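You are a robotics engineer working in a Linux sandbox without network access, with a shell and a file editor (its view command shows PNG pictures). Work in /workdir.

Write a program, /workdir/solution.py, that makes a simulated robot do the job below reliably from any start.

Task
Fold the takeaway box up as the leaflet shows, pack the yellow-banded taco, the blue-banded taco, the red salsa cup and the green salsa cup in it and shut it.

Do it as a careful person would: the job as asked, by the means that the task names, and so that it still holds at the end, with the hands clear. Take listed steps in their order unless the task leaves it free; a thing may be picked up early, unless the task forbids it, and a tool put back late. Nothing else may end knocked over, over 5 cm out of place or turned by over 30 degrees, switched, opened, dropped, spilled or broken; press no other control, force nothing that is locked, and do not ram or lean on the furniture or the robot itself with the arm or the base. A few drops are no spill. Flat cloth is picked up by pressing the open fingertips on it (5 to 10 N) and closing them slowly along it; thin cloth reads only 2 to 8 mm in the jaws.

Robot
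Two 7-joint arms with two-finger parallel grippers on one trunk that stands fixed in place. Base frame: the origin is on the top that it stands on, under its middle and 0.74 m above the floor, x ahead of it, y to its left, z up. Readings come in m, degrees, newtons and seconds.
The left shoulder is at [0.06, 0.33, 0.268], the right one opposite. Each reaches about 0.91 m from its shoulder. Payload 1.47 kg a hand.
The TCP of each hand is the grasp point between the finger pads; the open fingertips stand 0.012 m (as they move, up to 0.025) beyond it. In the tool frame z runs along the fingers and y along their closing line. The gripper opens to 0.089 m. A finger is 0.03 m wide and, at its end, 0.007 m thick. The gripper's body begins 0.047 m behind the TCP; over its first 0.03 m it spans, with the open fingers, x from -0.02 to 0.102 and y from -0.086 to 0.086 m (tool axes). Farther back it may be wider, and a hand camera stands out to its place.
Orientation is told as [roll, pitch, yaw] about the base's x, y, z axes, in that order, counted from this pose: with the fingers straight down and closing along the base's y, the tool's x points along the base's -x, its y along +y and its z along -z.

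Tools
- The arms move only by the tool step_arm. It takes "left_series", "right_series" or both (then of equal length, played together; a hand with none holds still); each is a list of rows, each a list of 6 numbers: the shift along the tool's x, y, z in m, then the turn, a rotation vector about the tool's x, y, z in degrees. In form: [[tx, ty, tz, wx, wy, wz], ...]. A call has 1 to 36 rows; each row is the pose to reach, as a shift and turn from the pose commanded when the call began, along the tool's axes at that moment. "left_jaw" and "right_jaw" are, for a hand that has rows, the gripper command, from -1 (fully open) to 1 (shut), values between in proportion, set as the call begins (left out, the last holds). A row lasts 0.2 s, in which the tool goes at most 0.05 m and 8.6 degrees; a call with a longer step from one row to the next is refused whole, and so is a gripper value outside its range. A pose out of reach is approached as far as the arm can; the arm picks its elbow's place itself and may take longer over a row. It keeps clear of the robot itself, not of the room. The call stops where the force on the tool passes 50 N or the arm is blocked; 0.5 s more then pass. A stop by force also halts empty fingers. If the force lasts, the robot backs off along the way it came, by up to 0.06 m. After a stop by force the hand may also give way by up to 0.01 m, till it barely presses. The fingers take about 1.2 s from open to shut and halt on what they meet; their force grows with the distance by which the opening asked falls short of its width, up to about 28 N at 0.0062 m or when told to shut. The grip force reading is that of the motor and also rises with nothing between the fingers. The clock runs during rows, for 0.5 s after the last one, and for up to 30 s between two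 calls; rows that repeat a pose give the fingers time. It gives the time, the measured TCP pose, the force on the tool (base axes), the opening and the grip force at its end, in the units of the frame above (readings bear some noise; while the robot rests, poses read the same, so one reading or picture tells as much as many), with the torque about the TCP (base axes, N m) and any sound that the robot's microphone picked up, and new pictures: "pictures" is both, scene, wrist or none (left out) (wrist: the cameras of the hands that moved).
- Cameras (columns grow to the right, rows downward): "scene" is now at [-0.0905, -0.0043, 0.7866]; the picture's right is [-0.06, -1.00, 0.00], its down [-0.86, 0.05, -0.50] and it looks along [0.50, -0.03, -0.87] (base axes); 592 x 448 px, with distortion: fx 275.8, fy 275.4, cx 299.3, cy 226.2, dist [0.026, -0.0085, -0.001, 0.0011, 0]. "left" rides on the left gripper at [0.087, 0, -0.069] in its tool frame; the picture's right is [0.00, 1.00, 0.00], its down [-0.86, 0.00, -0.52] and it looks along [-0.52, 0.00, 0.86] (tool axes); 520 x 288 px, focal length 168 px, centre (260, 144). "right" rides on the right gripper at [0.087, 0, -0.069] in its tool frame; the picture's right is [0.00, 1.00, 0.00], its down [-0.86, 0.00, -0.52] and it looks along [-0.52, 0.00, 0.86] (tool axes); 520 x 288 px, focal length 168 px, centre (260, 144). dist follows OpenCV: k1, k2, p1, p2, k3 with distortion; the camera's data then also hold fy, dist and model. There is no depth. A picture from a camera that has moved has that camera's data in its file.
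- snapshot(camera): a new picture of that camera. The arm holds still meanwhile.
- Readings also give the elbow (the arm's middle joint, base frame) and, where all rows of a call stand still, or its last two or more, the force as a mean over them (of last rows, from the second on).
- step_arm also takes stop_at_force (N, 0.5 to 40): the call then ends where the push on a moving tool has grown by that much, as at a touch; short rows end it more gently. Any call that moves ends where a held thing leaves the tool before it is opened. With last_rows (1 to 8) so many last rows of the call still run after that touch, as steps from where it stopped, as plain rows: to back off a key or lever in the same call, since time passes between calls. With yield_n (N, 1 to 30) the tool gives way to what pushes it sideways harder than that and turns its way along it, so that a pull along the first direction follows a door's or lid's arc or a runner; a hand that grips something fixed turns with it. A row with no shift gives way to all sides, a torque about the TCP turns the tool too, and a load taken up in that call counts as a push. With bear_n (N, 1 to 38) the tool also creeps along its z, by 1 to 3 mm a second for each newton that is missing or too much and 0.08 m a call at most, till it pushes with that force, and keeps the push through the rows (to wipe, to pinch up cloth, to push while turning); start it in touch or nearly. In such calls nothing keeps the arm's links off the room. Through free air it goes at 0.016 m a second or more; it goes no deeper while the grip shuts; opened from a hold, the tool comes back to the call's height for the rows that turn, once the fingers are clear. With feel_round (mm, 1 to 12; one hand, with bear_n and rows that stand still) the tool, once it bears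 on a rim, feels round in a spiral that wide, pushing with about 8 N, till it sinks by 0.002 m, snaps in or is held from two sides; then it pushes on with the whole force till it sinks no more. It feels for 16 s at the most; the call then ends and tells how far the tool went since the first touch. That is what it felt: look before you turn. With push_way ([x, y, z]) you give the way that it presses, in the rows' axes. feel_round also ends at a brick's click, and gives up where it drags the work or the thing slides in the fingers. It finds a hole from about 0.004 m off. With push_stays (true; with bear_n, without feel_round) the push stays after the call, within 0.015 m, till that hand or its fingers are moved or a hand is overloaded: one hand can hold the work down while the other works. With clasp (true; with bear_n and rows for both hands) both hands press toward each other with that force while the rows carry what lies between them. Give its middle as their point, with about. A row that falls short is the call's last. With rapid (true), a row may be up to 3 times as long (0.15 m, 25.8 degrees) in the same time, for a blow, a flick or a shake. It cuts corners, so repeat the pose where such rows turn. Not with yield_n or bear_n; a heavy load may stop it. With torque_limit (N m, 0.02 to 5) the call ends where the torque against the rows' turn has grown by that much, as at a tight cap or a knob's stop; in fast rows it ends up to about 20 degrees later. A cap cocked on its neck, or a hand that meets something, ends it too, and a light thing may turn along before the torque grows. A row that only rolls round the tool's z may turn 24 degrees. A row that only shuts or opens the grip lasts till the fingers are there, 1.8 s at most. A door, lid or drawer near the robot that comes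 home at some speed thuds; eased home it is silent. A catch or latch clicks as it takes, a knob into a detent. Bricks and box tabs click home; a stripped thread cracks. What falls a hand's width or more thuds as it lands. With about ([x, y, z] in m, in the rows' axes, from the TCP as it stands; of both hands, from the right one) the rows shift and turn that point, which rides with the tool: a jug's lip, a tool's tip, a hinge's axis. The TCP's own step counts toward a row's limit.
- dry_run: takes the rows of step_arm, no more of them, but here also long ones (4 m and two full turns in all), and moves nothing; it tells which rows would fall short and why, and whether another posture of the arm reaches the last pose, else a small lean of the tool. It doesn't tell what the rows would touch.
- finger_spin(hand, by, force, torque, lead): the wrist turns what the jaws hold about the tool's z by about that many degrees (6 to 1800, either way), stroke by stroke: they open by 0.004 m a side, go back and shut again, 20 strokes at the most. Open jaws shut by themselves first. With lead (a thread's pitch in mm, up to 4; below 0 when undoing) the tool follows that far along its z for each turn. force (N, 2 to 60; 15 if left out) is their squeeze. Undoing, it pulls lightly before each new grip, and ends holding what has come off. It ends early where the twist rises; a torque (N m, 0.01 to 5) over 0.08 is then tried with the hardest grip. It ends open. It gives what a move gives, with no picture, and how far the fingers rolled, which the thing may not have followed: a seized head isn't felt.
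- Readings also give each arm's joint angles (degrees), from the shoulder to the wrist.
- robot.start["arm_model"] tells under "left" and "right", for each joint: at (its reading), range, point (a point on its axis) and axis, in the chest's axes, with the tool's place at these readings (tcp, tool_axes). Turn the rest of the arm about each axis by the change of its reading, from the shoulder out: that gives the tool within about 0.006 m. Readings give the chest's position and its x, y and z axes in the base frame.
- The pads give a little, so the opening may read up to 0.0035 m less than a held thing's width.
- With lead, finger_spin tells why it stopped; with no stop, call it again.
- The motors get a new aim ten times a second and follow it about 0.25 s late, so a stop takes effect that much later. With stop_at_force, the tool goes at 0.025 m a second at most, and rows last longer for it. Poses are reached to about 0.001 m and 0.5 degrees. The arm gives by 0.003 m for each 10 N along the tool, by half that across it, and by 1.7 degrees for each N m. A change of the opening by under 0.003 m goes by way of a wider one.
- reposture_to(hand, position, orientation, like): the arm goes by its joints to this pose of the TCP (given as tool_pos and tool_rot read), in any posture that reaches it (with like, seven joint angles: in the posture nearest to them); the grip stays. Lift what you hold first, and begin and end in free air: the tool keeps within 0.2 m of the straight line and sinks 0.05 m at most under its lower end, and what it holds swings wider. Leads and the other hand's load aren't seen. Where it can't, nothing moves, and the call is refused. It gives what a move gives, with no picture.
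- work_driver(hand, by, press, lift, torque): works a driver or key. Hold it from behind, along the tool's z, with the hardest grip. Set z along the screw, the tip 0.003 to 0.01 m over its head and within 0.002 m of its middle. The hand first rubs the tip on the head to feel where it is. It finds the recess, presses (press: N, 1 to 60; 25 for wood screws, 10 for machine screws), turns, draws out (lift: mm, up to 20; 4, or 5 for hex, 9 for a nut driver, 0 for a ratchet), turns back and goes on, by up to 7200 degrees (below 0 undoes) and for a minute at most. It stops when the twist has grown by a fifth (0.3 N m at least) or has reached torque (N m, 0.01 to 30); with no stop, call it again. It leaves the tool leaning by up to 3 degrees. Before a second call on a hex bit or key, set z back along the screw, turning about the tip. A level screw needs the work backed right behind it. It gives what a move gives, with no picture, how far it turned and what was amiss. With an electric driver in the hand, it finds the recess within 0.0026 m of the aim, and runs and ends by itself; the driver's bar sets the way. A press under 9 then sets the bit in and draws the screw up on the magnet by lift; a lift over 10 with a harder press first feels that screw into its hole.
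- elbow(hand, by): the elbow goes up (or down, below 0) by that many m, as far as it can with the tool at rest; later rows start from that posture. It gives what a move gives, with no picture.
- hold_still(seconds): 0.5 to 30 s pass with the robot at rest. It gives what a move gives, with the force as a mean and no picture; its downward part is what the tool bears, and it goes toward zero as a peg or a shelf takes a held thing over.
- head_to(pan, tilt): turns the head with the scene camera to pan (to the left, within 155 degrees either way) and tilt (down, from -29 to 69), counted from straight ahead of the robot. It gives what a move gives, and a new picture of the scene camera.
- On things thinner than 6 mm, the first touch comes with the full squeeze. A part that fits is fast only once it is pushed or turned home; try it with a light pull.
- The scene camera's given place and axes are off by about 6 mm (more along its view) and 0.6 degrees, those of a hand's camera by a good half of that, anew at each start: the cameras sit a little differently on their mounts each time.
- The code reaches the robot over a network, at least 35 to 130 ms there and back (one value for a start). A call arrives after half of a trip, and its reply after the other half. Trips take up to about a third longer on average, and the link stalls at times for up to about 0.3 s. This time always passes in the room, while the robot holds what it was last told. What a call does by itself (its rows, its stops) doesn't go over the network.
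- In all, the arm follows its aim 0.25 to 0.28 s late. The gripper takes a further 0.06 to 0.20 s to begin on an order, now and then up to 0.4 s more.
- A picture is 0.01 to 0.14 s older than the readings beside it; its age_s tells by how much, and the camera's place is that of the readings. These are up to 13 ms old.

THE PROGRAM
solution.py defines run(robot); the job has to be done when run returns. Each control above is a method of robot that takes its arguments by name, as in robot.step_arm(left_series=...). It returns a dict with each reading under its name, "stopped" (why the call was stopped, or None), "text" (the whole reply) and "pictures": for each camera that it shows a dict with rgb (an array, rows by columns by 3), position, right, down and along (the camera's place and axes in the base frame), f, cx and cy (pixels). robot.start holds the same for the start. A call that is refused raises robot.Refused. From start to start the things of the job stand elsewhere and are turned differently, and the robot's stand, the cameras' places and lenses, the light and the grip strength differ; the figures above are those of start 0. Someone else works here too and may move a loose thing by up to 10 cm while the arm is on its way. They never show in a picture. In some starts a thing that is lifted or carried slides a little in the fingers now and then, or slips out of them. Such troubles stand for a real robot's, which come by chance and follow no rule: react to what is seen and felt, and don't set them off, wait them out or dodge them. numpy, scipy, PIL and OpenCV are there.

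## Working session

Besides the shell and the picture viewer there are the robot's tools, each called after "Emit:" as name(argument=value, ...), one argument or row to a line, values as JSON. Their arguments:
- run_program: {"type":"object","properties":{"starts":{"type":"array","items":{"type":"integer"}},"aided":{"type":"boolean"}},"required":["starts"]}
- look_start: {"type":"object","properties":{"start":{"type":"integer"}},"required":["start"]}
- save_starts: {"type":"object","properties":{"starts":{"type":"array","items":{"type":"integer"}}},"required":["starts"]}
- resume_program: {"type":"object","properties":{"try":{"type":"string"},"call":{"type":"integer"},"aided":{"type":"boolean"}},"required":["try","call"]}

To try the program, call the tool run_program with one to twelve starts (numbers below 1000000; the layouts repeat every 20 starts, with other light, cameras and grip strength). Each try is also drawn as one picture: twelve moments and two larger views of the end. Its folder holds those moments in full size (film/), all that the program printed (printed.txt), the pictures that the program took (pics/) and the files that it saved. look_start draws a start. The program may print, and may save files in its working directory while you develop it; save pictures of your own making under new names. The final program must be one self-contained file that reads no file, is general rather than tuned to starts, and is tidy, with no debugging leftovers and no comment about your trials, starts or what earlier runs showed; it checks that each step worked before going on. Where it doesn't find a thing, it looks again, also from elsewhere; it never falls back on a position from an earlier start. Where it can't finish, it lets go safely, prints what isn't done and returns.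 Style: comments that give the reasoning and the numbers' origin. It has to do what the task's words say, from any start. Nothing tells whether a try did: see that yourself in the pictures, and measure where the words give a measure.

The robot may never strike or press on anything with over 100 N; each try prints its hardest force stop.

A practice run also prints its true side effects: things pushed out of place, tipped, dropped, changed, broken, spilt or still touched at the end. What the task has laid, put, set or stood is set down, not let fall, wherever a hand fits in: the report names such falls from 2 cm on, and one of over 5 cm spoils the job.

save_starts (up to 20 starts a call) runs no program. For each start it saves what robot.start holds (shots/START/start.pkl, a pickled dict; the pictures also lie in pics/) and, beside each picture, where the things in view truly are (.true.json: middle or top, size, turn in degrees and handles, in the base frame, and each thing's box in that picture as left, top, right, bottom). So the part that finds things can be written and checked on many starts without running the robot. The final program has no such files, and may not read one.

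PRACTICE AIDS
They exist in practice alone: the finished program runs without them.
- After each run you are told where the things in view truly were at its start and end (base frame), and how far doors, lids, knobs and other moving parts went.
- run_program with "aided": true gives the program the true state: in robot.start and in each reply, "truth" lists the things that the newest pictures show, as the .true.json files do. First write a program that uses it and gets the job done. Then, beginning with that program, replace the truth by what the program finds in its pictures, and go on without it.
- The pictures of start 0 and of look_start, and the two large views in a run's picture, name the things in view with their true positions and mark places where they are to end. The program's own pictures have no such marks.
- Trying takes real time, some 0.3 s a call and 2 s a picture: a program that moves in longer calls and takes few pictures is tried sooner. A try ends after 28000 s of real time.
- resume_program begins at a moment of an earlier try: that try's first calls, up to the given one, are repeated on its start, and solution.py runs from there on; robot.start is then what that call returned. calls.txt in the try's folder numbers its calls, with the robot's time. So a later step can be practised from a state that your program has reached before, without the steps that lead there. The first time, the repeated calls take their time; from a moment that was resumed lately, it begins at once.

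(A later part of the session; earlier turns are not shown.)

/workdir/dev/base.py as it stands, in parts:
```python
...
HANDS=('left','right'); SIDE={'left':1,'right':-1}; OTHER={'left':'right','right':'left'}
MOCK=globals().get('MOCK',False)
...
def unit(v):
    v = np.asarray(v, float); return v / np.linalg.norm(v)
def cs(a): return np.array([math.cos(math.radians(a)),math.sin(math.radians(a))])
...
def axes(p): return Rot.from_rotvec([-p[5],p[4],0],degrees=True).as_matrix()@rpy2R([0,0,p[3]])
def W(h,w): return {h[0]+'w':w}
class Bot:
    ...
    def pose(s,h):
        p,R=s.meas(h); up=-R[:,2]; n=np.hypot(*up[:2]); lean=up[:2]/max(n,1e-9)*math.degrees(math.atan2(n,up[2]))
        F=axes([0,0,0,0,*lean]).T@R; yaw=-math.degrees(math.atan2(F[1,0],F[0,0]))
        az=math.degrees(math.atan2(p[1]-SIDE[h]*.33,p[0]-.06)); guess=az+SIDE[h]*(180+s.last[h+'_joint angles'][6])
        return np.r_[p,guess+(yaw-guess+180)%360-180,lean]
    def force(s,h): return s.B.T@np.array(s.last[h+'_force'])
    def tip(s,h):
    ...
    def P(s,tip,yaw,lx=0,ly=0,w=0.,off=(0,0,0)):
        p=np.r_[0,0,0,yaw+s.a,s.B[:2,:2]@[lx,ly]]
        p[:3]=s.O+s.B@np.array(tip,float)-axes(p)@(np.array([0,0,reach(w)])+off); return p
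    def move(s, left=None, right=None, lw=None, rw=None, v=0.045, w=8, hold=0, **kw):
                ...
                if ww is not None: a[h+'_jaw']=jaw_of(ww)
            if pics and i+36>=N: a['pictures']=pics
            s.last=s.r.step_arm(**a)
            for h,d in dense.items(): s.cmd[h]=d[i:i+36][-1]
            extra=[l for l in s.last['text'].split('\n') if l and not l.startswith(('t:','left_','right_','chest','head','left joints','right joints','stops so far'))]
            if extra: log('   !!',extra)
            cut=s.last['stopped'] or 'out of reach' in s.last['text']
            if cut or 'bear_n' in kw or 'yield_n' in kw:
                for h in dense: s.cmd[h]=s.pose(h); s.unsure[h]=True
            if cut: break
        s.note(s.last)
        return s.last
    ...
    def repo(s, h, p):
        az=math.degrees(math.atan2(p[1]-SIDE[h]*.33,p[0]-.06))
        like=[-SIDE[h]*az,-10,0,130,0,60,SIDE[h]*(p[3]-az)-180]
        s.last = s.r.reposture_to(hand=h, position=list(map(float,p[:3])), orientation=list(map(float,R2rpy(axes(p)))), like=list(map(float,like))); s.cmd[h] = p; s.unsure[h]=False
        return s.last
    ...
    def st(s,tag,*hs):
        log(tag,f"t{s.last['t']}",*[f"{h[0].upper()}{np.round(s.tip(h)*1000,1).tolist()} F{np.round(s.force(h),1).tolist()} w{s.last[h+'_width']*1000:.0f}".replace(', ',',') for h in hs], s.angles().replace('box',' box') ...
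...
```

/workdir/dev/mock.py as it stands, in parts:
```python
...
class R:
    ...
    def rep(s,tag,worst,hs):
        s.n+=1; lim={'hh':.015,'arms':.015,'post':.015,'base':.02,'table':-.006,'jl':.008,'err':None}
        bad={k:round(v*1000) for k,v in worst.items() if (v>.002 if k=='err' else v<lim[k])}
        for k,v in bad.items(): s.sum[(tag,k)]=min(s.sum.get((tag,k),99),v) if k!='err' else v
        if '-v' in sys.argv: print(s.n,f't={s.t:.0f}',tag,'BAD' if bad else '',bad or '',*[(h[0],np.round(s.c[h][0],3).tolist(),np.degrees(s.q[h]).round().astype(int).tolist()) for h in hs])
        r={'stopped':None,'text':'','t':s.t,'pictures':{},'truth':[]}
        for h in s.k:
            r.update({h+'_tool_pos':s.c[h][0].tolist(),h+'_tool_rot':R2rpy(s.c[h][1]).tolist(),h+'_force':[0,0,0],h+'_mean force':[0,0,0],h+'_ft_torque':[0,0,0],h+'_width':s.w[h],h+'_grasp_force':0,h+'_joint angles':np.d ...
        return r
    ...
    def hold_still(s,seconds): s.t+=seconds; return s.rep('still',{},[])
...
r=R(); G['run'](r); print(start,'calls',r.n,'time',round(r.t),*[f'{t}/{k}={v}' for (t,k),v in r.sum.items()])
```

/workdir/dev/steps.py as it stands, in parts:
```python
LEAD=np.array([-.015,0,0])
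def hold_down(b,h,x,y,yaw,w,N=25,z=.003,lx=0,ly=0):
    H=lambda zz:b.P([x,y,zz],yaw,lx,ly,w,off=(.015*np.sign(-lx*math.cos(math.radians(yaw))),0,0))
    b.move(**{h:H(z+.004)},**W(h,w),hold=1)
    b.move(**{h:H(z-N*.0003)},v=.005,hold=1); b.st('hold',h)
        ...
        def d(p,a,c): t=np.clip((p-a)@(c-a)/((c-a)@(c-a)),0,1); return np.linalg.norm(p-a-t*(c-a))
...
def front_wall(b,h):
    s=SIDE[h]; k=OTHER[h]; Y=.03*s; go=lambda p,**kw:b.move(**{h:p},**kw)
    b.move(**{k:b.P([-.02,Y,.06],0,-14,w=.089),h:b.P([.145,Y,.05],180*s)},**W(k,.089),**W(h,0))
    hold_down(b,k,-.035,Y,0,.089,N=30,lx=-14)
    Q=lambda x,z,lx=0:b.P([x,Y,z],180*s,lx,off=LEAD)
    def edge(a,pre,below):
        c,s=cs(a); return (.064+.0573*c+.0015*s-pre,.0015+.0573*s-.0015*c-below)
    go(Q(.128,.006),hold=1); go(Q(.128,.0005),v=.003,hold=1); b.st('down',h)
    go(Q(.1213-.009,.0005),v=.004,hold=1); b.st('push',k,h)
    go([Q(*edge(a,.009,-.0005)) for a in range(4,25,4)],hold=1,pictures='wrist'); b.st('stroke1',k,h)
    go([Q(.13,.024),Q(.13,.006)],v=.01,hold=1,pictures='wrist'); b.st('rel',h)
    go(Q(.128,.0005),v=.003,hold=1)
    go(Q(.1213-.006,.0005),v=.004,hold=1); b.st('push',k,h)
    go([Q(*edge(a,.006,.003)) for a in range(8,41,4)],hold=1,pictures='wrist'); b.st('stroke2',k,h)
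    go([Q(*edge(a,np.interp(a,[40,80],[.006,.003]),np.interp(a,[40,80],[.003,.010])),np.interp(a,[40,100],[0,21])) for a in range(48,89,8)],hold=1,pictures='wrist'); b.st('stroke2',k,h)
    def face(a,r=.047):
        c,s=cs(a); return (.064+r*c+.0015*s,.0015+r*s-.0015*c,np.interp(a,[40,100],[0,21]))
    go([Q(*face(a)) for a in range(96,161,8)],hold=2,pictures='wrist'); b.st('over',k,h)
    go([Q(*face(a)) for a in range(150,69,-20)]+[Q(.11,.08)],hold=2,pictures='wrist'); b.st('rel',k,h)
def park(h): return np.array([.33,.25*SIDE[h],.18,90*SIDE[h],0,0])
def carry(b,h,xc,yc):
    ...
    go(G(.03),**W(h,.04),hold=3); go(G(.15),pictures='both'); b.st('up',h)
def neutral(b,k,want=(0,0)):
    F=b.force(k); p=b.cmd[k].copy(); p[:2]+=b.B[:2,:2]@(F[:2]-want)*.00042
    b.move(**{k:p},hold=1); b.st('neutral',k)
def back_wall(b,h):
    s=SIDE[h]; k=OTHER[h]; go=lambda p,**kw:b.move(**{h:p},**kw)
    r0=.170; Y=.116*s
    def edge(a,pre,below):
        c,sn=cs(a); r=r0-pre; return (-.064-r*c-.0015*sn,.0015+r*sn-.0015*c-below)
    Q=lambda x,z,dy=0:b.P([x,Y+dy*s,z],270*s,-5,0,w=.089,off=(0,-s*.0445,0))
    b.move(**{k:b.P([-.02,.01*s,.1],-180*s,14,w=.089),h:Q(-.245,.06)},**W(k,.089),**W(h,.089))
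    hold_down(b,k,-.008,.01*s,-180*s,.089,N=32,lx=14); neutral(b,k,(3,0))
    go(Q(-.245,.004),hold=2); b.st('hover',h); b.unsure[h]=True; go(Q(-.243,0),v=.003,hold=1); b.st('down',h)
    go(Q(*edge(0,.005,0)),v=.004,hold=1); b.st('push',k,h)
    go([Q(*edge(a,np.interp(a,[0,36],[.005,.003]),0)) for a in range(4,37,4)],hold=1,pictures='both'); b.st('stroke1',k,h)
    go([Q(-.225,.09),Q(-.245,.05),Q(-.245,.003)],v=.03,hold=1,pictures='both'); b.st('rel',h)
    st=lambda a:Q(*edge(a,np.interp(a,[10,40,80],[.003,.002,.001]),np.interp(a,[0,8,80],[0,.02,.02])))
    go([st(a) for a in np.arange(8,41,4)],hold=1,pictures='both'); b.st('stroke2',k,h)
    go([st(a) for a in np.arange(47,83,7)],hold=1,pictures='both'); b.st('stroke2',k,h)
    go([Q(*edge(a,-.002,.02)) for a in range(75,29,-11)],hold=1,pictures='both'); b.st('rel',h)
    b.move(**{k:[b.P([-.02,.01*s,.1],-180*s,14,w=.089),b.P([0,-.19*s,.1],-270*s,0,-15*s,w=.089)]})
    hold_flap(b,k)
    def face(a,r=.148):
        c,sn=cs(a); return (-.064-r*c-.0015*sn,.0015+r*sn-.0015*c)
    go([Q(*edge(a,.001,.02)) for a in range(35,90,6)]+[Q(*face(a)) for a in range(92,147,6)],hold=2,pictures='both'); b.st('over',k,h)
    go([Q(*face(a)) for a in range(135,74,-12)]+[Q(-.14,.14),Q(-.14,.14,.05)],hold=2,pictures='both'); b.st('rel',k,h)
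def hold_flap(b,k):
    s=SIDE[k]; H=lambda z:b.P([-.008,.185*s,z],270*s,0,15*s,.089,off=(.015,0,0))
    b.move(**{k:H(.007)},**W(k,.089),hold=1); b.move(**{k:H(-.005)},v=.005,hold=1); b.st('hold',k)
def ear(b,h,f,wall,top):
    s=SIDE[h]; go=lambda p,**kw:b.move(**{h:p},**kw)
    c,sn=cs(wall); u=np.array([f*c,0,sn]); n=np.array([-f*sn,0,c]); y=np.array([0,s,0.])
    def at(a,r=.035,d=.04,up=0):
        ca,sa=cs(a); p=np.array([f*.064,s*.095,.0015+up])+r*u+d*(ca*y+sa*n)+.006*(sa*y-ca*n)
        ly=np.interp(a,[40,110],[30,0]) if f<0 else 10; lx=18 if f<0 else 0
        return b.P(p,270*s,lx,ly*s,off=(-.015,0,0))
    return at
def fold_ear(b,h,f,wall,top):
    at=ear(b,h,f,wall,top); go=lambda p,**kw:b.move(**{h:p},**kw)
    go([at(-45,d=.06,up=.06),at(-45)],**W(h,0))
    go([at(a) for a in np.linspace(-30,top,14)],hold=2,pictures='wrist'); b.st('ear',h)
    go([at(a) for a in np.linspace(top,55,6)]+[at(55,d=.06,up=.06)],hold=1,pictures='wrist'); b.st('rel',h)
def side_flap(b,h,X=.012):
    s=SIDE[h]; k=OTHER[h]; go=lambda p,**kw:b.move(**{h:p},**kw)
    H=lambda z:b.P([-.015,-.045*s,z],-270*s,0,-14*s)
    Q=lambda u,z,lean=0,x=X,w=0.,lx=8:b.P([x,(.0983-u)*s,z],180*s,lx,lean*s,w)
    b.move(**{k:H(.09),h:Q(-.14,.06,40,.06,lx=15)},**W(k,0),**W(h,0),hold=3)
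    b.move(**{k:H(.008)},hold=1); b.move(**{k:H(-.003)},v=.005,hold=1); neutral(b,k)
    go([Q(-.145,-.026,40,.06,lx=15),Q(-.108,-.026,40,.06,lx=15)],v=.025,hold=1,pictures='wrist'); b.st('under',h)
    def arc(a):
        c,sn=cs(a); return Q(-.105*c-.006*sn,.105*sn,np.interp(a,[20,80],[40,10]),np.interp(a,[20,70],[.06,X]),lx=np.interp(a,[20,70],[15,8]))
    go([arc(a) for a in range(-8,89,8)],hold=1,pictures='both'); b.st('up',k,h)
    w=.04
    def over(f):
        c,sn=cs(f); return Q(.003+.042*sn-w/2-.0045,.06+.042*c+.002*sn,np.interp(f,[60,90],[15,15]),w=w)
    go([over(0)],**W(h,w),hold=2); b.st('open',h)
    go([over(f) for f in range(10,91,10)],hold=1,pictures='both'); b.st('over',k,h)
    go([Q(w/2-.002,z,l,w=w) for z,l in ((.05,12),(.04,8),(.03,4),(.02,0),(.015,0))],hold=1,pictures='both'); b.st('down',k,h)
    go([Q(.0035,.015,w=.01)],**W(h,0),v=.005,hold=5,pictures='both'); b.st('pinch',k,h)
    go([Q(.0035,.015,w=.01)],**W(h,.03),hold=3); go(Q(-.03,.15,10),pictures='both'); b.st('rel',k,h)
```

```bash
cd /workdir; python - <<'E'
s=open('dev/steps.py').read()
s=s.replace("""hold=2,pictures='wrist'); b.st('over',k,h)
    go([Q(*face(a)) for a in range(150,69,-20)]""","""hold=2,pictures='wrist'); b.st('over',k,h)
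    press(b,h)
    go([Q(*face(a)) for a in range(150,69,-20)]""")
i=s.index('def back_wall'); j=s.index('def hold_flap')
s=s[:i]+'''def press(b,h,N=24,seconds=12):
    for i in range(3):
        F=b.force(h)[2]
        if F>N-4: break
        p=b.cmd[h].copy(); p[2]-=min(.005,(N-F)*.0005); b.move(**{h:p},hold=2)
    b.st('press',h); b.last=b.r.hold_still(seconds=seconds); b.move(**{h:b.cmd[h]},pictures='wrist'); b.st('held',h)
def back_wall(b,h):
    s=SIDE[h]; k=OTHER[h]; go=lambda p,**kw:b.move(**{h:p},**kw)
    r0=.170; Y=.116*s
    def edge(a,pre=0,below=0):
        c,sn=cs(a); r=r0-pre; return np.array((-.064-r*c-.0015*sn,.0015+r*sn-.0015*c-below))
    Q=lambda x,z,dy=0:b.P([x,Y+dy*s,z],270*s,-4,0,w=.089,off=(0,-s*.0445,0))
    def way(v): return list(map(float,axes(b.cmd[h]).T@b.B@unit(v)))
    def rel(d,dy=0):
        p=b.cmd[h].copy(); p[:3]+=b.B@[d[0],-s*dy,d[1]]; return p
    b.move(**{k:b.P([-.02,.01*s,.1],-180*s,14,w=.089),h:Q(-.245,.06)},**W(k,.089),**W(h,.089))
    hold_down(b,k,-.008,.01*s,-180*s,.089,N=38,lx=14); neutral(b,k,(4,0))
    for a0,a1,pre in ((0,42,(.007,.006)),(3,87,(.005,.001))):
        go(Q(-.241,.004),hold=1)
        go(b.cmd[h],hold=4,bear_n=3); b.unsure[h]=False
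        go(b.cmd[h],hold=8,bear_n=4,push_way=way([1,0,0])); b.st('touch',h); b.unsure[h]=False
        pr=lambda a:np.interp(a,[10,40],pre)
        go([rel(edge(a,pr(a))-edge(a0),.3*pr(a)) for a in [a0,a0,a0,a0+2]+list(np.arange(a0+6,a1+1,6))],hold=1,pictures='both'); b.st('stroke',k,h)
        if not a0: go([Q(-.225,.1),Q(-.245,.05),Q(-.245,.004)],v=.03,hold=1,pictures='both'); b.st('rel',h)
    go([Q(*edge(a,-.004,.02)) for a in range(75,29,-11)]+[Q(-.24,.07),Q(-.24,.07,.03)],hold=1,pictures='both'); b.st('rel',h)
    def Q(x,z,y=.116,lx=0): return b.P([x,y*s,z],265*s,lx,-s*np.interp(x,[-.2,-.15],[4,0]),off=(0,s*.0045,0))
    b.move(**{k:[b.P([-.02,.01*s,.1],-180*s,14,w=.089),b.P([0,-.19*s,.1],-270*s,0,-15*s,w=.089)],h:Q(-.25,.07)},**W(h,0))
    hold_flap(b,k)
    def face(a,r):
        c,sn=cs(a); return (-.064-r*c-.0015*sn,.0015+r*sn-.0015*c)
    go([Q(-.25,.03)]+[Q(*(edge(a,0,.025)-[.0095,0])) for a in range(22,91,6)],hold=1,pictures='both'); b.st('edge',h)
    go([Q(*face(a,r),lx=l) for a,r,l in ((90,.14,0),(98,.14,-4),(106,.14,-8),(114,.135,-12),(122,.125,-15),(128,.11,-15))],hold=1,pictures='both'); b.st('face',h)
    go([Q(*face(a,r),y,l) for a,r,y,l in ((128,.10,.06,-15),(130,.085,.04,-15),(132,.07,.04,-15),(134,.057,.04,-12),(138,.047,.04,-8),(146,.047,.04,-4),(156,.047,.04,0))],hold=2,pictures='both'); b.st('over',k,h)
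    press(b,h)
    go([Q(*face(a,r),.04,l) for a,r,l in ((140,.05,-5),(130,.07,-12),(120,.11,-15),(105,.16,-15))]+[Q(-.11,.2,.06,-10),Q(-.11,.2,.19)],hold=2,pictures='both'); b.st('rel',k,h)
'''+s[j:]
s=s.replace("b.move(**{k:H(.007)},**W(k,.089),hold=1)","b.move(**{k:H(.04)},**W(k,.089),hold=2); b.move(**{k:H(.007)},hold=1)")
open('dev/steps.py','w').write(s)
E
cat > dev/e1.py <<'E'
def run(robot):
    b=Bot(robot); b.O=np.array([.252,.03,0]); b.a=-37
    h='right'; s=-1; k='left'; go=lambda p,**kw:b.move(**{h:p},**kw)
    Q=lambda x,z,lx=0:b.P([x,-.03,z],180*s,lx,off=LEAD)
    if MOCK: b.repo('left',b.P([-.035,-.03,.003],0,-14,w=.089)); b.repo('right',Q(.066,.045,15))
    def face(a,r=.047):
        c,s=cs(a); return (.064+r*c+.0015*s,.0015+r*s-.0015*c,np.interp(a,[40,100],[0,21]))
    go([Q(*face(a)) for a in range(96,161,8)],hold=2,pictures='wrist'); b.st('over',k,h)
    press(b,h)
    go([Q(*face(a)) for a in range(150,69,-20)]+[Q(.11,.08)],hold=2,pictures='wrist'); b.st('rel',k,h)
    carry(b,h,.378,0)
    b.move(right=b.P([-.1,-.15,.15],-200))
    back_wall(b,'right')
    b.move(right=b.P([-.1,-.2,.12],-270,18,-25),rw=0,pictures='both'); b.st('start')
    b.move(right=b.P([0,-.2,.12],-270,0,-10),pictures='both'); b.st('look')
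E
cat dev/base.py dev/steps.py dev/e1.py > solution.py; sed -i "s/'table':-.006/'table':-.009/" dev/mock.py; python dev/mock.py 9 solution.py -l
```

```text
9 calls 46 time 115 back_wall:182/jl=8 back_wall:183/jl=8 neutral:166/jl=8 back_wall:185/jl=6 back_wall:186/jl=6 back_wall:187/jl=6 back_wall:189/jl=7 back_wall:190/jl=6 back_wall:191/jl=4 back_wall:193/jl=6
```

Emit:
resume_program(
  try="019_start9",
  call=16,
  aided=true,
)

```text
start 9: the program ran to its end; ended at 136 s after 43 calls; force stops 1, the hardest at 50 N; side effects: none; picture: runs/034_start9/film.png
truly, at the start (base frame, m): takeaway box middle [0.252, 0.03, 0.002], turned 53.0 degrees; yellow-banded taco middle [0.269, -0.341, 0.014], turned 116.0 degrees; takeaway box inside top [0.248, 0.032, 0.003], turned 53.0 degrees; blue-banded taco middle [0.076, -0.187, 0.014], turned 151.0 degrees; red salsa cup middle [0.239, 0.415, 0.015], turned 137.0 degrees; green salsa cup middle [0.327, 0.348, 0.015], turned 154.0 degrees; takeaway box front wall middle [0.326, -0.026, 0.002], turned to 0.0 degrees (shut 90.0, open 0.0); takeaway box right front ear middle [0.399, 0.074, 0.002], turned to -0.0 degrees (shut 90.0, open 0.0); takeaway box right inner wall middle [0.367, 0.183, 0.002], turned to 0.0 degrees (shut 90.0, open 0.0); takeaway box left front ear middle [0.251, -0.124, 0.002], turned to -0.0 degrees (shut 90.0, open 0.0); takeaway box right wall top middle [0.348, 0.158, 0.002], turned to 0.0 degrees (shut 90.0, open 0.0); takeaway box right outer wall middle [0.328, 0.132, 0.002], turned to 0.0 degrees (shut 90.0, open 0.0); takeaway box right back ear middle [0.252, 0.184, 0.002], turned to 0.0 degrees (shut 90.0, open 0.0); takeaway box right lid wing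 middle [0.168, 0.228, 0.002], turned to 0.0 degrees (shut 90.0, open 0.0); takeaway box left outer wall middle [0.175, -0.072, 0.002], turned to 0.0 degrees (shut 90.0, open 0.0); takeaway box left wall top middle [0.156, -0.098, 0.002], turned to 0.0 degrees (shut 90.0, open 0.0)
truly, at the end (base frame, m): takeaway box middle [0.384, 0.001, 0.002], turned 91.0 degrees; yellow-banded taco middle [0.269, -0.341, 0.014], turned 116.0 degrees; takeaway box inside top [0.38, 0.001, 0.003], turned 91.0 degrees; blue-banded taco middle [0.076, -0.187, 0.014], turned 151.0 degrees; red salsa cup middle [0.239, 0.415, 0.015], turned 137.0 degrees; green salsa cup middle [0.327, 0.348, 0.015], turned 154.0 degrees; takeaway box right wall top middle [0.381, 0.161, 0.002], turned to -0.0 degrees (shut 90.0, open 0.0); takeaway box right inner wall middle [0.381, 0.193, 0.002], turned to -0.0 degrees (shut 90.0, open 0.0); takeaway box right outer wall middle [0.382, 0.129, 0.002], turned to 0.2 degrees (shut 90.0, open 0.0); takeaway box right back ear middle [0.29, 0.124, 0.002], turned to 0.2 degrees (shut 90.0, open 0.0); takeaway box right front ear middle [0.466, 0.118, 0.029], turned to -43.2 degrees (shut 90.0, open 0.0); takeaway box left inner wall middle [0.386, -0.19, 0.002], turned to -0.0 degrees (shut 90.0, open 0.0); takeaway box left wall top middle [0.386, -0.158, 0.002], turned to -0.0 degrees (shut 90.0, open 0.0); takeaway box left outer wall middle [0.385, -0.126, 0.002], turned to 0.1 degrees (shut 90.0, open 0.0); takeaway box left front ear middle [0.469, -0.113, 0.029], turned to -43.2 degrees (shut 90.0, open 0.0); takeaway box front wall middle [0.448, 0.002, 0.03], turned to 89.7 degrees (shut 90.0, open 0.0)
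truly, parts that move: takeaway box front wall turns from 90 (shut) to 0 (open) degrees: 0 at the start, 0 to 160.1 on the way, 89.7 at the end; takeaway box right front ear turns from 90 (shut) to 0 (open) degrees: -0 at the start, -75.9 to -0 on the way, -43.2 at the end; takeaway box right inner wall turns from 90 (shut) to 0 (open) degrees: 0 at the start, 0 to 0 on the way, -0 at the end; takeaway box left front ear turns from 90 (shut) to 0 (open) degrees: -0 at the start, -75.9 to -0 on the way, -43.2 at the end; takeaway box right wall top turns from 90 (shut) to 0 (open) degrees: 0 at the start, 0 to 0 on the way, -0 at the end; takeaway box right outer wall turns from 90 (shut) to 0 (open) degrees: 0 at the start, 0 to 0.2 on the way, 0.2 at the end; takeaway box right back ear turns from 90 (shut) to 0 (open) degrees: 0 at the start, 0 to 0.2 on the way, 0.2 at the end; takeaway box right lid wing turns from 90 (shut) to 0 (open) degrees: 0 at the start, 0 to 0.1 on the way, 0.1 at the end
```

```bash
cd /workdir; D=$(ls -d runs/* | tail -1); cat $D/log.txt | sed 's/,0.002,/,/'
```

```text
over t29.1 L[-20.8,-30.3,6.1] F[-6.3,3.9,32.4] w90 R[37.4,-29.1,21.1] F[8.0,-4.8,18.1] w0 FW=150 FE-=-35 FE+=-35 box=[(0.252,0.029,53.0,0)]
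press t31.5 R[34.0,-29.3,13.9] F[0.4,-3.4,24.2] w0 
held t44.9 R[34.3,-29.2,13.9] F[-0.2,0.1,23.0] w0 FW=160 FE-=-76 FE+=-76 box=[(0.252,0.029,53.0,0)]
rel t47.3 L[-20.5,-30.5,6.1] F[-6.1,3.6,31.4] w90 R[123.1,-34.8,75.9] F[-0.4,-0.0,-0.3] w0 FW=96 FE-=-43 box=[(0.252,0.029,53.0,0)]
pinch t58.6 R[63.1,-36.0,28.5] F[-0.5,0.4,0.7] w3 
moved t63.4 R[64.5,-35.2,29.8] F[0.4,-1.1,0.3] w3 
up t66.4 R[64.2,-36.4,149.1] F[0.5,-0.8,0.6] w40 FW=90 FE-=-43 FE+=-43 box=[(0.379,0.0,90.0,0)]
hold t76.0 L[-19.4,-12.0,6.0] F[-6.6,6.0,24.0] w90 
neutral t77.0 L[-19.4,-11.7,6.0] F[-0.5,2.1,19.9] w90 
touch t82.5 R[-189.2,-115.2,3.2] F[-3.9,0.2,2.2] w89 
   !! ['stopped in row 3 (left hand): the force on the tool passed its limit at 50 N (the readings are from after the stop); the commanded pose is now the measured one']
stroke t83.5 L[-17.6,-11.9,6.4] F[-1.1,0.2,2.0] w89 R[-187.0,-114.7,2.8] F[0.0,0.6,-0.3] w89 FW=90 FE-=-43 box=[(0.383,0.001,91.0,0)]
rel t85.9 R[-198.9,-116.8,8.5] F[0.1,0.1,0.2] w89 FW=90 FE-=-43 box=[(0.384,0.001,91.0,0)]
touch t90.9 R[-192.1,-115.7,3.4] F[-2.6,-0.7,4.9] w89 
stroke t95.3 L[-17.3,-11.7,6.4] F[0.1,0.2,2.5] w89 R[-33.9,-115.8,164.8] F[-0.6,-0.3,0.2] w89 FW=90 FE-=-43 FE+=-43 box=[(0.384,0.001,91.0,0)]
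rel t97.5 R[-196.5,-146.6,71.3] F[-0.4,0.4,0.1] w89 FW=90 FE-=-43 FE+=-43 box=[(0.384,0.001,91.0,0)]
hold t104.9 L[-1.3,166.9,9.5] F[0.3,0.7,-0.8] w89 
edge t108.3 R[-86.0,-117.2,144.8] F[0.0,0.0,-0.6] w0 FW=90 FE+=-43 box=[(0.384,0.001,91.0,0)]
face t110.3 R[-3.1,-115.6,88.1] F[0.7,0.4,0.3] w0 FE-=-43 FE+=-43 box=[(0.384,0.001,91.0,0)]
over t112.9 L[-1.1,166.9,9.6] F[0.1,-0.5,-0.3] w89 R[-26.4,-41.9,22.4] F[0.1,-0.6,-1.3] w0 FW=90 FE+=-43 box=[(0.384,0.001,91.0,0)]
press t116.5 R[-25.1,-41.9,8.1] F[0.1,-0.3,0.0] w0 
held t129.8 R[-25.1,-42.0,8.1] F[-0.2,-0.6,0.0] w0 FW=90 FE+=-43 box=[(0.384,0.001,91.0,0)]
rel t133.1 L[-1.1,166.8,9.6] F[-0.7,0.8,0.5] w89 R[-116.9,-191.6,200.7] F[0.1,-0.1,-0.3] w0 FW=90 FE+=-43 box=[(0.384,0.001,91.0,0)]
start t134.5 FW=90 FE+=-43 box=[(0.384,0.001,91.0,0)]
look t135.7 FW=90 FE-=-43 FE+=-43 box=[(0.384,0.001,91.0,0)]
```

```bash
cd /workdir; python - <<'E'
s=open('dev/base.py').read()
s=s.replace("for h in dense: s.cmd[h]=s.pose(h); s.unsure[h]=True","for h in (HANDS if s.last['stopped'] else dense): s.cmd[h]=s.pose(h); s.unsure[h]=True")
s=s.replace("def force(s,h): return s.B.T@np.array(s.last[h+'_force'])","def force(s,h): return s.B.T@np.array(s.last.get(h+'_mean force',s.last[h+'_force']))")
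open('dev/base.py','w').write(s)
s=open('dev/steps.py').read()
i=s.index('def neutral'); j=s.index('def press')
s=s[:i]+'''def bear(b,k,want):
    for i in range(5):
        e=b.force(k)-want
        if np.abs(e).max()<2.5 or MOCK: break
        d=e*.00042
        if b.force(k)[2]<5: d[:2]=0
        p=b.cmd[k].copy(); p[:3]+=b.B@np.clip(d,-.006,.006); b.move(**{k:p},hold=2)
    b.st(f'bear{i}',k)
'''+s[j:]
s=s.replace("N=38,lx=14); neutral(b,k,(4,0))","N=34,lx=14); bear(b,k,(4,0,32))")
s=s.replace("hold=1); neutral(b,k)","hold=1); bear(b,k,(0,0,20))")
s=s.replace("((0,42,(.007,.006)),(3,87,(.005,.001)))","((0,42,(.006,.005)),(3,87,(.005,.001)))")
s=s.replace("go([rel(edge(a,pr(a))-edge(a0),.3*pr(a)) for a in [a0,a0,a0,a0+2]","go([rel((.003,0),.001)]+[rel(edge(a,pr(a))-edge(a0),.3*pr(a)) for a in [a0,a0,a0+2]")
s=s.replace("""    for i in range(3):
        F=b.force(h)[2]
        if F>N-4: break
        p=b.cmd[h].copy(); p[2]-=min(.005,(N-F)*.0005); b.move(**{h:p},hold=2)
""","")
open('dev/steps.py','w').write(s)
E
cat dev/base.py dev/steps.py dev/e1.py > solution.py; python dev/mock.py 9 solution.py
```

```text
9 calls 39 time 107 back_wall/jl=4
```

Emit:
resume_program(
  try="019_start9",
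  call=16,
  aided=true,
)

```text
start 9: the program ran to its end; ended at 134 s after 40 calls; force stops 0; side effects: order box right inner is still touched; picture: runs/035_start9/film.png
truly, at the start (base frame, m): takeaway box middle [0.252, 0.03, 0.002], turned 53.0 degrees; yellow-banded taco middle [0.269, -0.341, 0.014], turned 116.0 degrees; takeaway box inside top [0.248, 0.032, 0.003], turned 53.0 degrees; blue-banded taco middle [0.076, -0.187, 0.014], turned 151.0 degrees; red salsa cup middle [0.239, 0.415, 0.015], turned 137.0 degrees; green salsa cup middle [0.327, 0.348, 0.015], turned 154.0 degrees; takeaway box front wall middle [0.326, -0.026, 0.002], turned to 0.0 degrees (shut 90.0, open 0.0); takeaway box right front ear middle [0.399, 0.074, 0.002], turned to -0.0 degrees (shut 90.0, open 0.0); takeaway box right inner wall middle [0.367, 0.183, 0.002], turned to 0.0 degrees (shut 90.0, open 0.0); takeaway box left front ear middle [0.251, -0.124, 0.002], turned to -0.0 degrees (shut 90.0, open 0.0); takeaway box right wall top middle [0.348, 0.158, 0.002], turned to 0.0 degrees (shut 90.0, open 0.0); takeaway box right outer wall middle [0.328, 0.132, 0.002], turned to 0.0 degrees (shut 90.0, open 0.0); takeaway box right back ear middle [0.252, 0.184, 0.002], turned to 0.0 degrees (shut 90.0, open 0.0); takeaway box right lid wing middle [0.168, 0.228, 0.002], turned to 0.0 degrees (shut 90.0, open 0.0); takeaway box left outer wall middle [0.175, -0.072, 0.002], turned to 0.0 degrees (shut 90.0, open 0.0); takeaway box left wall top middle [0.156, -0.098, 0.002], turned to 0.0 degrees (shut 90.0, open 0.0)
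truly, at the end (base frame, m): takeaway box middle [0.377, -0.001, 0.002], turned 90.0 degrees; yellow-banded taco middle [0.269, -0.341, 0.014], turned 116.0 degrees; takeaway box inside top [0.373, -0.001, 0.003], turned 90.0 degrees; blue-banded taco middle [0.076, -0.187, 0.014], turned 151.0 degrees; red salsa cup middle [0.239, 0.415, 0.015], turned 137.0 degrees; green salsa cup middle [0.327, 0.348, 0.015], turned 154.0 degrees; takeaway box right wall top middle [0.376, 0.159, 0.001], turned to -0.5 degrees (shut 90.0, open 0.0); takeaway box right inner wall middle [0.375, 0.191, 0.001], turned to 0.5 degrees (shut 90.0, open 0.0); takeaway box right outer wall middle [0.376, 0.127, 0.002], turned to -0.0 degrees (shut 90.0, open 0.0); takeaway box right back ear middle [0.284, 0.122, 0.005], turned to 0.0 degrees (shut 90.0, open 0.0); takeaway box right front ear middle [0.457, 0.118, 0.029], turned to -36.2 degrees (shut 90.0, open 0.0); takeaway box left inner wall middle [0.378, -0.192, 0.002], turned to -0.0 degrees (shut 90.0, open 0.0); takeaway box left wall top middle [0.378, -0.161, 0.002], turned to -0.0 degrees (shut 90.0, open 0.0); takeaway box left outer wall middle [0.377, -0.128, 0.002], turned to 0.1 degrees (shut 90.0, open 0.0); takeaway box left front ear middle [0.458, -0.118, 0.029], turned to -36.2 degrees (shut 90.0, open 0.0); takeaway box left back ear middle [0.286, -0.125, 0.005], turned to 0.4 degrees (shut 90.0, open 0.0)
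truly, parts that move: takeaway box front wall turns from 90 (shut) to 0 (open) degrees: 0 at the start, 0 to 157.2 on the way, 90.3 at the end; takeaway box right front ear turns from 90 (shut) to 0 (open) degrees: -0 at the start, -66.4 to -0 on the way, -36.2 at the end; takeaway box right inner wall turns from 90 (shut) to 0 (open) degrees: 0 at the start, 0 to 0.5 on the way, 0.5 at the end; takeaway box left front ear turns from 90 (shut) to 0 (open) degrees: -0 at the start, -66.4 to -0 on the way, -36.2 at the end; takeaway box right wall top turns from 90 (shut) to 0 (open) degrees: 0 at the start, -0.5 to 0 on the way, -0.5 at the end; takeaway box right outer wall turns from 90 (shut) to 0 (open) degrees: 0 at the start, 0 to 0.1 on the way, -0 at the end; takeaway box right back ear turns from 90 (shut) to 0 (open) degrees: 0 at the start, 0 to 0 on the way, 0 at the end; takeaway box right lid wing turns from 90 (shut) to 0 (open) degrees: 0 at the start, 0 to 0 on the way, 0 at the end
```

```bash
cd /workdir; D=$(ls -d runs/* | tail -1); cat $D/log.txt | sed 's/,0.002,/,/'
```

```text
over t29.1 L[-20.8,-30.3,6.1] F[-6.3,4.0,32.8] w90 R[37.4,-29.1,21.1] F[9.5,-7.2,20.9] w0 FW=150 FE-=-35 FE+=-35 box=[(0.252,0.029,53.0,0)]
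press t29.1 R[37.4,-29.1,21.1] F[9.5,-7.2,20.9] w0 FW=150 FE-=-35 FE+=-35 box=[(0.252,0.029,53.0,0)]
held t42.5 R[34.8,-29.5,15.7] F[2.7,0.9,7.5] w0 FW=157 FE-=-66 FE+=-66 box=[(0.252,0.029,53.0,0)]
rel t44.9 L[-20.7,-30.5,6.1] F[-6.2,3.7,32.5] w90 R[125.8,-31.6,78.6] F[-0.1,-0.1,0.2] w0 FW=94 FE-=-36 box=[(0.252,0.029,53.0,0)]
pinch t56.1 R[64.3,-33.7,30.7] F[-0.0,0.1,-0.2] w3 
moved t60.9 R[64.9,-33.9,30.3] F[0.8,0.0,2.3] w3 
up t64.2 R[66.7,-34.8,150.5] F[-0.3,0.2,0.5] w40 FW=90 FE-=-36 FE+=-36 box=[(0.379,-0.001,90.0,0)]
hold t73.5 L[-21.9,-10.9,6.1] F[-6.3,5.0,20.2] w89 
bear3 t77.1 L[-21.9,-10.2,5.8] F[1.9,1.3,30.4] w89 
touch t82.5 R[-194.8,-113.6,3.0] F[-2.1,-1.3,5.9] w89 
stroke t85.5 L[-21.6,-10.1,5.8] F[2.2,1.2,30.2] w90 R[-147.0,-113.0,114.1] F[0.3,0.7,0.1] w89 FW=90 FE-=-36 LW-=1 L=-1 FE+=-36 box=[(0.38,-0.003,90.0,0)]
rel t87.5 R[-198.6,-116.5,6.9] F[0.5,0.5,0.5] w89 FW=90 FE-=-36 LW-=1 L=-1 box=[(0.38,-0.003,90.0,0)]
touch t92.5 R[-192.2,-115.5,3.6] F[-2.5,-1.2,5.8] w89 
stroke t96.9 L[-21.3,-10.1,5.7] F[2.5,0.5,29.7] w90 R[-34.0,-116.2,164.3] F[-0.3,-0.4,0.4] w89 BW=7 FW=90 FE-=-36 L=5 FE+=-36 box=[(0.381,-0.003,90.0,0)]
rel t99.1 R[-196.7,-145.9,70.7] F[0.6,0.3,0.0] w89 BW=7 FW=90 FE-=-36 LW-=1 L=5 FE+=-36 box=[(0.381,-0.003,90.0,0)]
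hold t106.5 L[-7.2,169.4,6.3] F[-6.3,0.0,20.5] w89 
edge t109.9 R[-86.0,-117.1,145.1] F[0.4,0.3,0.7] w0 FW=90 LW-=1 FE+=-36 box=[(0.376,-0.001,90.0,0)]
face t111.9 R[-3.0,-115.9,87.4] F[-0.3,0.4,0.1] w0 FE-=-36 FE+=-36 box=[(0.376,-0.001,90.0,0)]
over t114.5 L[-6.8,169.5,6.5] F[-5.2,0.1,20.1] w90 R[-26.1,-42.3,21.9] F[0.2,0.4,0.2] w0 BW=7 FW=90 FE+=-36 box=[(0.376,-0.001,90.0,0)]
press t114.5 R[-26.1,-42.3,21.9] F[0.2,0.4,0.2] w0 BW=7 FW=90 FE+=-36 box=[(0.376,-0.001,90.0,0)]
held t127.9 R[-26.2,-42.4,21.9] F[-0.0,0.4,0.0] w0 BW=7 FW=90 FE+=-36 box=[(0.377,-0.001,90.0,0)]
rel t131.1 L[-6.8,169.6,6.4] F[-4.4,0.2,19.8] w90 R[-114.7,-192.4,198.2] F[-0.5,-1.1,-0.1] w0 BW=7 FW=90 LW-=1 FE+=-36 box=[(0.377,-0.001,90.0,0)]
start t132.5 LW-=1 FE+=-36 box=[(0.377,-0.001,90.0,0)]
look t133.7 FE-=-36 FE+=-36 box=[(0.377,-0.001,90.0,0)]
```

```bash
cd /workdir; grep ' 64.2 ' runs/035_start9/calls.txt; python - <<'E'
s=open('dev/steps.py').read()
s=s.replace("go(b.cmd[h],hold=8,bear_n=4,push_way=way([1,0,0])); b.st('touch',h); b.unsure[h]=False","go(rel((0,.0012)),hold=10,bear_n=5,push_way=way([1,0,0])); b.st('touch',h); b.unsure[h]=False")
s=s.replace("((0,42,(.006,.005)),(3,87,(.005,.001)))","((0,42,(.005,.005)),(3,87,(.004,.001)))")
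s=s.replace("go([rel((.003,0),.001)]+","go([rel((.003,-.0005),.001)]+")
open('dev/steps.py','w').write(s)
E
cat > dev/e1.py <<'E'
def run(robot):
    b=Bot(robot); b.O=np.array([.379,-.001,0]); b.a=0
    if MOCK: b.repo('left',park('left')); b.repo('right',b.P([.065,-.035,.15],-90))
    b.move(right=b.P([-.1,-.15,.15],-200))
    back_wall(b,'right')
    b.move(right=b.P([-.1,-.2,.12],-270,18,-25),rw=0,pictures='both'); b.st('start')
    b.move(right=b.P([0,-.2,.12],-270,0,-10),pictures='both'); b.st('look')
E
cat dev/base.py dev/steps.py dev/e1.py > solution.py; python dev/mock.py 9 solution.py
```

```text
27 64.2 s step_arm
9 calls 28 time 72 back_wall/jl=4
```

Emit:
resume_program(
  try="035_start9",
  call=27,
  aided=true,
)

```text
start 9: the program ran to its end; ended at 136 s after 31 calls; force stops 0; side effects: order box right inner is still touched; picture: runs/036_start9/film.png
truly, at the start (base frame, m): takeaway box middle [0.252, 0.03, 0.002], turned 53.0 degrees; yellow-banded taco middle [0.269, -0.341, 0.014], turned 116.0 degrees; takeaway box inside top [0.248, 0.032, 0.003], turned 53.0 degrees; blue-banded taco middle [0.076, -0.187, 0.014], turned 151.0 degrees; red salsa cup middle [0.239, 0.415, 0.015], turned 137.0 degrees; green salsa cup middle [0.327, 0.348, 0.015], turned 154.0 degrees; takeaway box front wall middle [0.326, -0.026, 0.002], turned to 0.0 degrees (shut 90.0, open 0.0); takeaway box right front ear middle [0.399, 0.074, 0.002], turned to -0.0 degrees (shut 90.0, open 0.0); takeaway box right inner wall middle [0.367, 0.183, 0.002], turned to 0.0 degrees (shut 90.0, open 0.0); takeaway box left front ear middle [0.251, -0.124, 0.002], turned to -0.0 degrees (shut 90.0, open 0.0); takeaway box right wall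 top middle [0.348, 0.158, 0.002], turned to 0.0 degrees (shut 90.0, open 0.0); takeaway box right outer wall middle [0.328, 0.132, 0.002], turned to 0.0 degrees (shut 90.0, open 0.0); takeaway box right back ear middle [0.252, 0.184, 0.002], turned to 0.0 degrees (shut 90.0, open 0.0); takeaway box right lid wing middle [0.168, 0.228, 0.002], turned to 0.0 degrees (shut 90.0, open 0.0); takeaway box left outer wall middle [0.175, -0.072, 0.002], turned to 0.0 degrees (shut 90.0, open 0.0); takeaway box left wall top middle [0.156, -0.098, 0.002], turned to 0.0 degrees (shut 90.0, open 0.0)
truly, at the end (base frame, m): takeaway box middle [0.381, 0.0, 0.002], turned 91.0 degrees; yellow-banded taco middle [0.269, -0.341, 0.014], turned 116.0 degrees; takeaway box inside top [0.377, 0.0, 0.003], turned 91.0 degrees; blue-banded taco middle [0.076, -0.187, 0.014], turned 151.0 degrees; red salsa cup middle [0.239, 0.415, 0.015], turned 137.0 degrees; green salsa cup middle [0.327, 0.348, 0.015], turned 154.0 degrees; takeaway box right wall top middle [0.379, 0.16, 0.001], turned to -0.5 degrees (shut 90.0, open 0.0); takeaway box right inner wall middle [0.378, 0.191, 0.001], turned to 0.6 degrees (shut 90.0, open 0.0); takeaway box right outer wall middle [0.379, 0.127, 0.002], turned to -0.0 degrees (shut 90.0, open 0.0); takeaway box right back ear middle [0.307, 0.121, 0.029], turned to -17.8 degrees (shut 90.0, open 0.0); takeaway box right front ear middle [0.46, 0.119, 0.029], turned to -36.2 degrees (shut 90.0, open 0.0); takeaway box left lid wing middle [0.324, -0.11, 0.123], turned to 1.4 degrees (shut 90.0, open 0.0); takeaway box right lid wing middle [0.321, 0.107, 0.123], turned to 0.3 degrees (shut 90.0, open 0.0); takeaway box left inner wall middle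 [0.384, -0.192, 0.002], turned to -0.0 degrees (shut 90.0, open 0.0); takeaway box left wall top middle [0.384, -0.16, 0.002], turned to 0.0 degrees (shut 90.0, open 0.0); takeaway box left back ear middle [0.311, -0.124, 0.029], turned to -17.8 degrees (shut 90.0, open 0.0)
truly, parts that move: takeaway box front wall turns from 90 (shut) to 0 (open) degrees: 0 at the start, 0 to 157.2 on the way, 90.6 at the end; takeaway box right front ear turns from 90 (shut) to 0 (open) degrees: -0 at the start, -66.3 to -0 on the way, -36.2 at the end; takeaway box right inner wall turns from 90 (shut) to 0 (open) degrees: 0 at the start, 0 to 0.7 on the way, 0.6 at the end; takeaway box left front ear turns from 90 (shut) to 0 (open) degrees: -0 at the start, -66.3 to -0 on the way, -36.3 at the end; takeaway box right wall top turns from 90 (shut) to 0 (open) degrees: 0 at the start, -0.6 to 0 on the way, -0.5 at the end; takeaway box right outer wall turns from 90 (shut) to 0 (open) degrees: 0 at the start, 0 to 0.2 on the way, -0 at the end; takeaway box right back ear turns from 90 (shut) to 0 (open) degrees: 0 at the start, -38.1 to 0 on the way, -17.8 at the end; takeaway box right lid wing turns from 90 (shut) to 0 (open) degrees: 0 at the start, 0 to 0.3 on the way, 0.3 at the end
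```

```bash
cd /workdir; D=$(ls -d runs/* | tail -1); cat $D/log.txt | sed 's/,0.002,/,/; s/FE.=-36//g'
```

```text
hold t73.0 L[-19.9,-10.8,5.8] F[-6.2,4.9,22.4] w89 
bear4 t79.0 L[-20.1,-9.8,5.5] F[4.4,0.2,30.5] w90 
touch t84.8 R[-190.6,-113.0,3.4] F[-2.4,0.2,1.0] w89 
stroke t87.8 L[-19.3,-8.9,5.4] F[5.5,0.1,29.2] w90 R[-143.8,-112.8,115.7] F[-0.7,0.7,-0.4] w89 BW=5 FW=91  LW-=1 L=1  box=[(0.381,-0.002,91.0,0)]
rel t89.8 R[-200.1,-115.8,7.9] F[-0.1,-0.4,0.1] w89 BW=4 FW=91  L=1 box=[(0.381,-0.002,91.0,0)]
touch t95.2 R[-187.4,-116.0,3.8] F[-2.5,0.2,0.8] w89 
stroke t99.6 L[-19.0,-8.7,5.3] F[6.0,0.5,29.2] w90 R[-27.6,-116.6,165.1] F[-1.9,0.3,0.2] w89 BW=77 FW=91  LW-=2 L=14 box=[(0.382,-0.002,91.0,0)]
rel t101.8 R[-194.1,-146.5,73.1] F[-1.0,-0.6,-0.1] w89 BW=31 FW=91  LW-=1 L=4 box=[(0.382,-0.002,91.0,0)]
hold t109.2 L[-6.4,171.1,6.1] F[-6.1,2.4,23.8] w89 
edge t112.6 R[-84.4,-118.1,146.8] F[-0.4,-1.2,-1.2] w0 LW-=5 L=11  IW+=1 WT+=-1 box=[(0.377,-0.001,90.0,0)]
face t114.6 R[-2.1,-117.6,87.9] F[-0.5,1.0,1.3] w0 LW-=3  IW+=1 WT+=-1 box=[(0.377,-0.001,90.0,0)]
over t117.2 L[-4.3,171.0,6.3] F[-3.2,0.0,21.1] w90 R[-23.6,-38.3,32.1] F[-10.1,-3.1,28.5] w0 BW=144 FW=91 BE-=-12 LW-=1 L=5 BE+=-12 box=[(0.381,0.0,91.0,0)]
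press t117.2 R[-23.6,-38.3,32.1] F[-10.1,-3.1,28.5] w0 BW=144 FW=91 BE-=-12 LW-=1 L=5 BE+=-12 box=[(0.381,0.0,91.0,0)]
held t130.6 R[-22.0,-38.4,26.7] F[0.1,1.1,10.3] w0 BW=150 FW=91 BE-=-38 LW-=1 L=5 BE+=-38 box=[(0.381,0.0,91.0,0)]
rel t133.8 L[-4.2,170.9,6.3] F[-2.6,-0.1,21.4] w90 R[-114.1,-190.8,201.5] F[0.2,-0.8,-0.3] w0 BW=90 FW=91 LW-=1 BE+=-18  box=[(0.381,0.0,91.0,0)]
start t135.2 BE-=-18 LW-=1 BE+=-18  IW+=1 box=[(0.381,0.0,91.0,0)]
look t136.4 BE-=-18 LW-=1 BE+=-18  IW+=1 box=[(0.381,0.0,91.0,0)]
```

```bash
cd /workdir; tail -1 runs/036_start9/calls.txt; python - <<'E'
s=open('dev/steps.py').read()
i=s.index('def ear('); j=s.index('def side_flap')
s=s[:i]+'''def fold_ear(b,h,f,top):
    s=SIDE[h]; go=lambda p,**kw:b.move(**{h:p},**kw)
    def at(a,d=.04,z=.022):
        ca,sa=cs(a); p=[f*(.064-d*sa+.006*ca),s*(.095+d*ca+.006*sa),z]
        ly=np.interp(a,[40,110],[30,0]) if f<0 else 10; lx=np.interp(a,[0,60],[10,22]) if f<0 else 0
        return b.P(p,270*s,lx,ly*s,off=(-.015,0,0))
    a0=-60
    go([at(a0,.09,.1),at(a0,.045,.06),at(a0)],**W(h,0))
    go([at(a) for a in np.linspace(-45,top,15)],hold=2,pictures='wrist'); b.st('ear',h)
    go([at(a) for a in np.linspace(top,55,6)]+[at(55,.08,.09)],hold=1,pictures='wrist'); b.st('rel',h)
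'''+s[j:]
open('dev/steps.py','w').write(s)
E
cat > dev/e1.py <<'E'
def run(robot):
    b=Bot(robot); b.O=np.array([.381,0,0]); b.a=1
    if MOCK: b.repo('left',b.P([-.008,.185,0],270,0,15,.089)); b.repo('right',b.P([0,-.2,.12],-270,0,-10))
    b.unsure['left']=False; b.cmd['left']=b.P([-.005,.185,-.005],270,0,15,.089,off=(.015,0,0))
    for h in ('right','left'):
        s=SIDE[h]
        fold_ear(b,h,-1,155)
        fold_ear(b,h,1,160)
        b.move(**{h:b.P([0,.2*s,.1],270*s,0,15*s)},pictures='both'); b.st('look')
        if h=='right':
            b.move(left=b.P([0,.2,.1],270,0,15)); hold_flap(b,'right')
    b.move(right=b.P([0,-.2,.1],-270,0,-15),pictures='both'); b.st('look')
    side_flap(b,'right')
    b.move(left=b.P([0,.1,.15],270,0,15),right=b.P([0,-.17,.1],-270,0,-15),pictures='both'); b.st('end')
E
cat dev/base.py dev/steps.py dev/e1.py > solution.py; python dev/mock.py 9 solution.py
```

```text
58 136.4 s step_arm
9 calls 33 time 73
```

Emit:
resume_program(
  try="036_start9",
  call=58,
  aided=true,
)

```text
start 9: the program ran to its end; ended at 212 s after 36 calls; force stops 1, the hardest at 50 N; side effects: none; picture: runs/037_start9/film.png
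truly, at the start (base frame, m): takeaway box middle [0.252, 0.03, 0.002], turned 53.0 degrees; yellow-banded taco middle [0.269, -0.341, 0.014], turned 116.0 degrees; takeaway box inside top [0.248, 0.032, 0.003], turned 53.0 degrees; blue-banded taco middle [0.076, -0.187, 0.014], turned 151.0 degrees; red salsa cup middle [0.239, 0.415, 0.015], turned 137.0 degrees; green salsa cup middle [0.327, 0.348, 0.015], turned 154.0 degrees; takeaway box front wall middle [0.326, -0.026, 0.002], turned to 0.0 degrees (shut 90.0, open 0.0); takeaway box right front ear middle [0.399, 0.074, 0.002], turned to -0.0 degrees (shut 90.0, open 0.0); takeaway box right inner wall middle [0.367, 0.183, 0.002], turned to 0.0 degrees (shut 90.0, open 0.0); takeaway box left front ear middle [0.251, -0.124, 0.002], turned to -0.0 degrees (shut 90.0, open 0.0); takeaway box right wall top middle [0.348, 0.158, 0.002], turned to 0.0 degrees (shut 90.0, open 0.0); takeaway box right outer wall middle [0.328, 0.132, 0.002], turned to 0.0 degrees (shut 90.0, open 0.0); takeaway box right back ear middle [0.252, 0.184, 0.002], turned to 0.0 degrees (shut 90.0, open 0.0); takeaway box right lid wing middle [0.168, 0.228, 0.002], turned to 0.0 degrees (shut 90.0, open 0.0); takeaway box left outer wall middle [0.175, -0.072, 0.002], turned to 0.0 degrees (shut 90.0, open 0.0); takeaway box left wall top middle [0.156, -0.098, 0.002], turned to 0.0 degrees (shut 90.0, open 0.0)
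truly, at the end (base frame, m): takeaway box middle [0.699, 0.142, -0.68], turned 15.0 degrees; yellow-banded taco middle [0.269, -0.341, 0.014], turned 116.0 degrees; takeaway box inside top [0.7, 0.138, -0.681], turned 15.0 degrees; blue-banded taco middle [0.076, -0.187, 0.014], turned 151.0 degrees; red salsa cup middle [0.239, 0.415, 0.015], turned 137.0 degrees; green salsa cup middle [0.328, 0.358, 0.015], turned 150.0 degrees
truly, parts that move: takeaway box front wall turns from 90 (shut) to 0 (open) degrees: 0 at the start, 0 to 125.7 on the way, 93.7 at the end; takeaway box right front ear turns from 90 (shut) to 0 (open) degrees: -0 at the start, -59.6 to -0 on the way, -35.4 at the end; takeaway box right inner wall turns from 90 (shut) to 0 (open) degrees: 0 at the start, 0 to 0 on the way, -0 at the end; takeaway box left front ear turns from 90 (shut) to 0 (open) degrees: -0 at the start, -36.3 to -0 on the way, -36.2 at the end; takeaway box right wall top turns from 90 (shut) to 0 (open) degrees: 0 at the start, 0 to 0 on the way, -0 at the end; takeaway box right outer wall turns from 90 (shut) to 0 (open) degrees: 0 at the start, -0.8 to 0.2 on the way, -0.8 at the end; takeaway box right back ear turns from 90 (shut) to 0 (open) degrees: 0 at the start, -0.2 to 0 on the way, -0.2 at the end; takeaway box right lid wing turns from 90 (shut) to 0 (open) degrees: 0 at the start, 0 to 0.5 on the way, 0.5 at the end
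```

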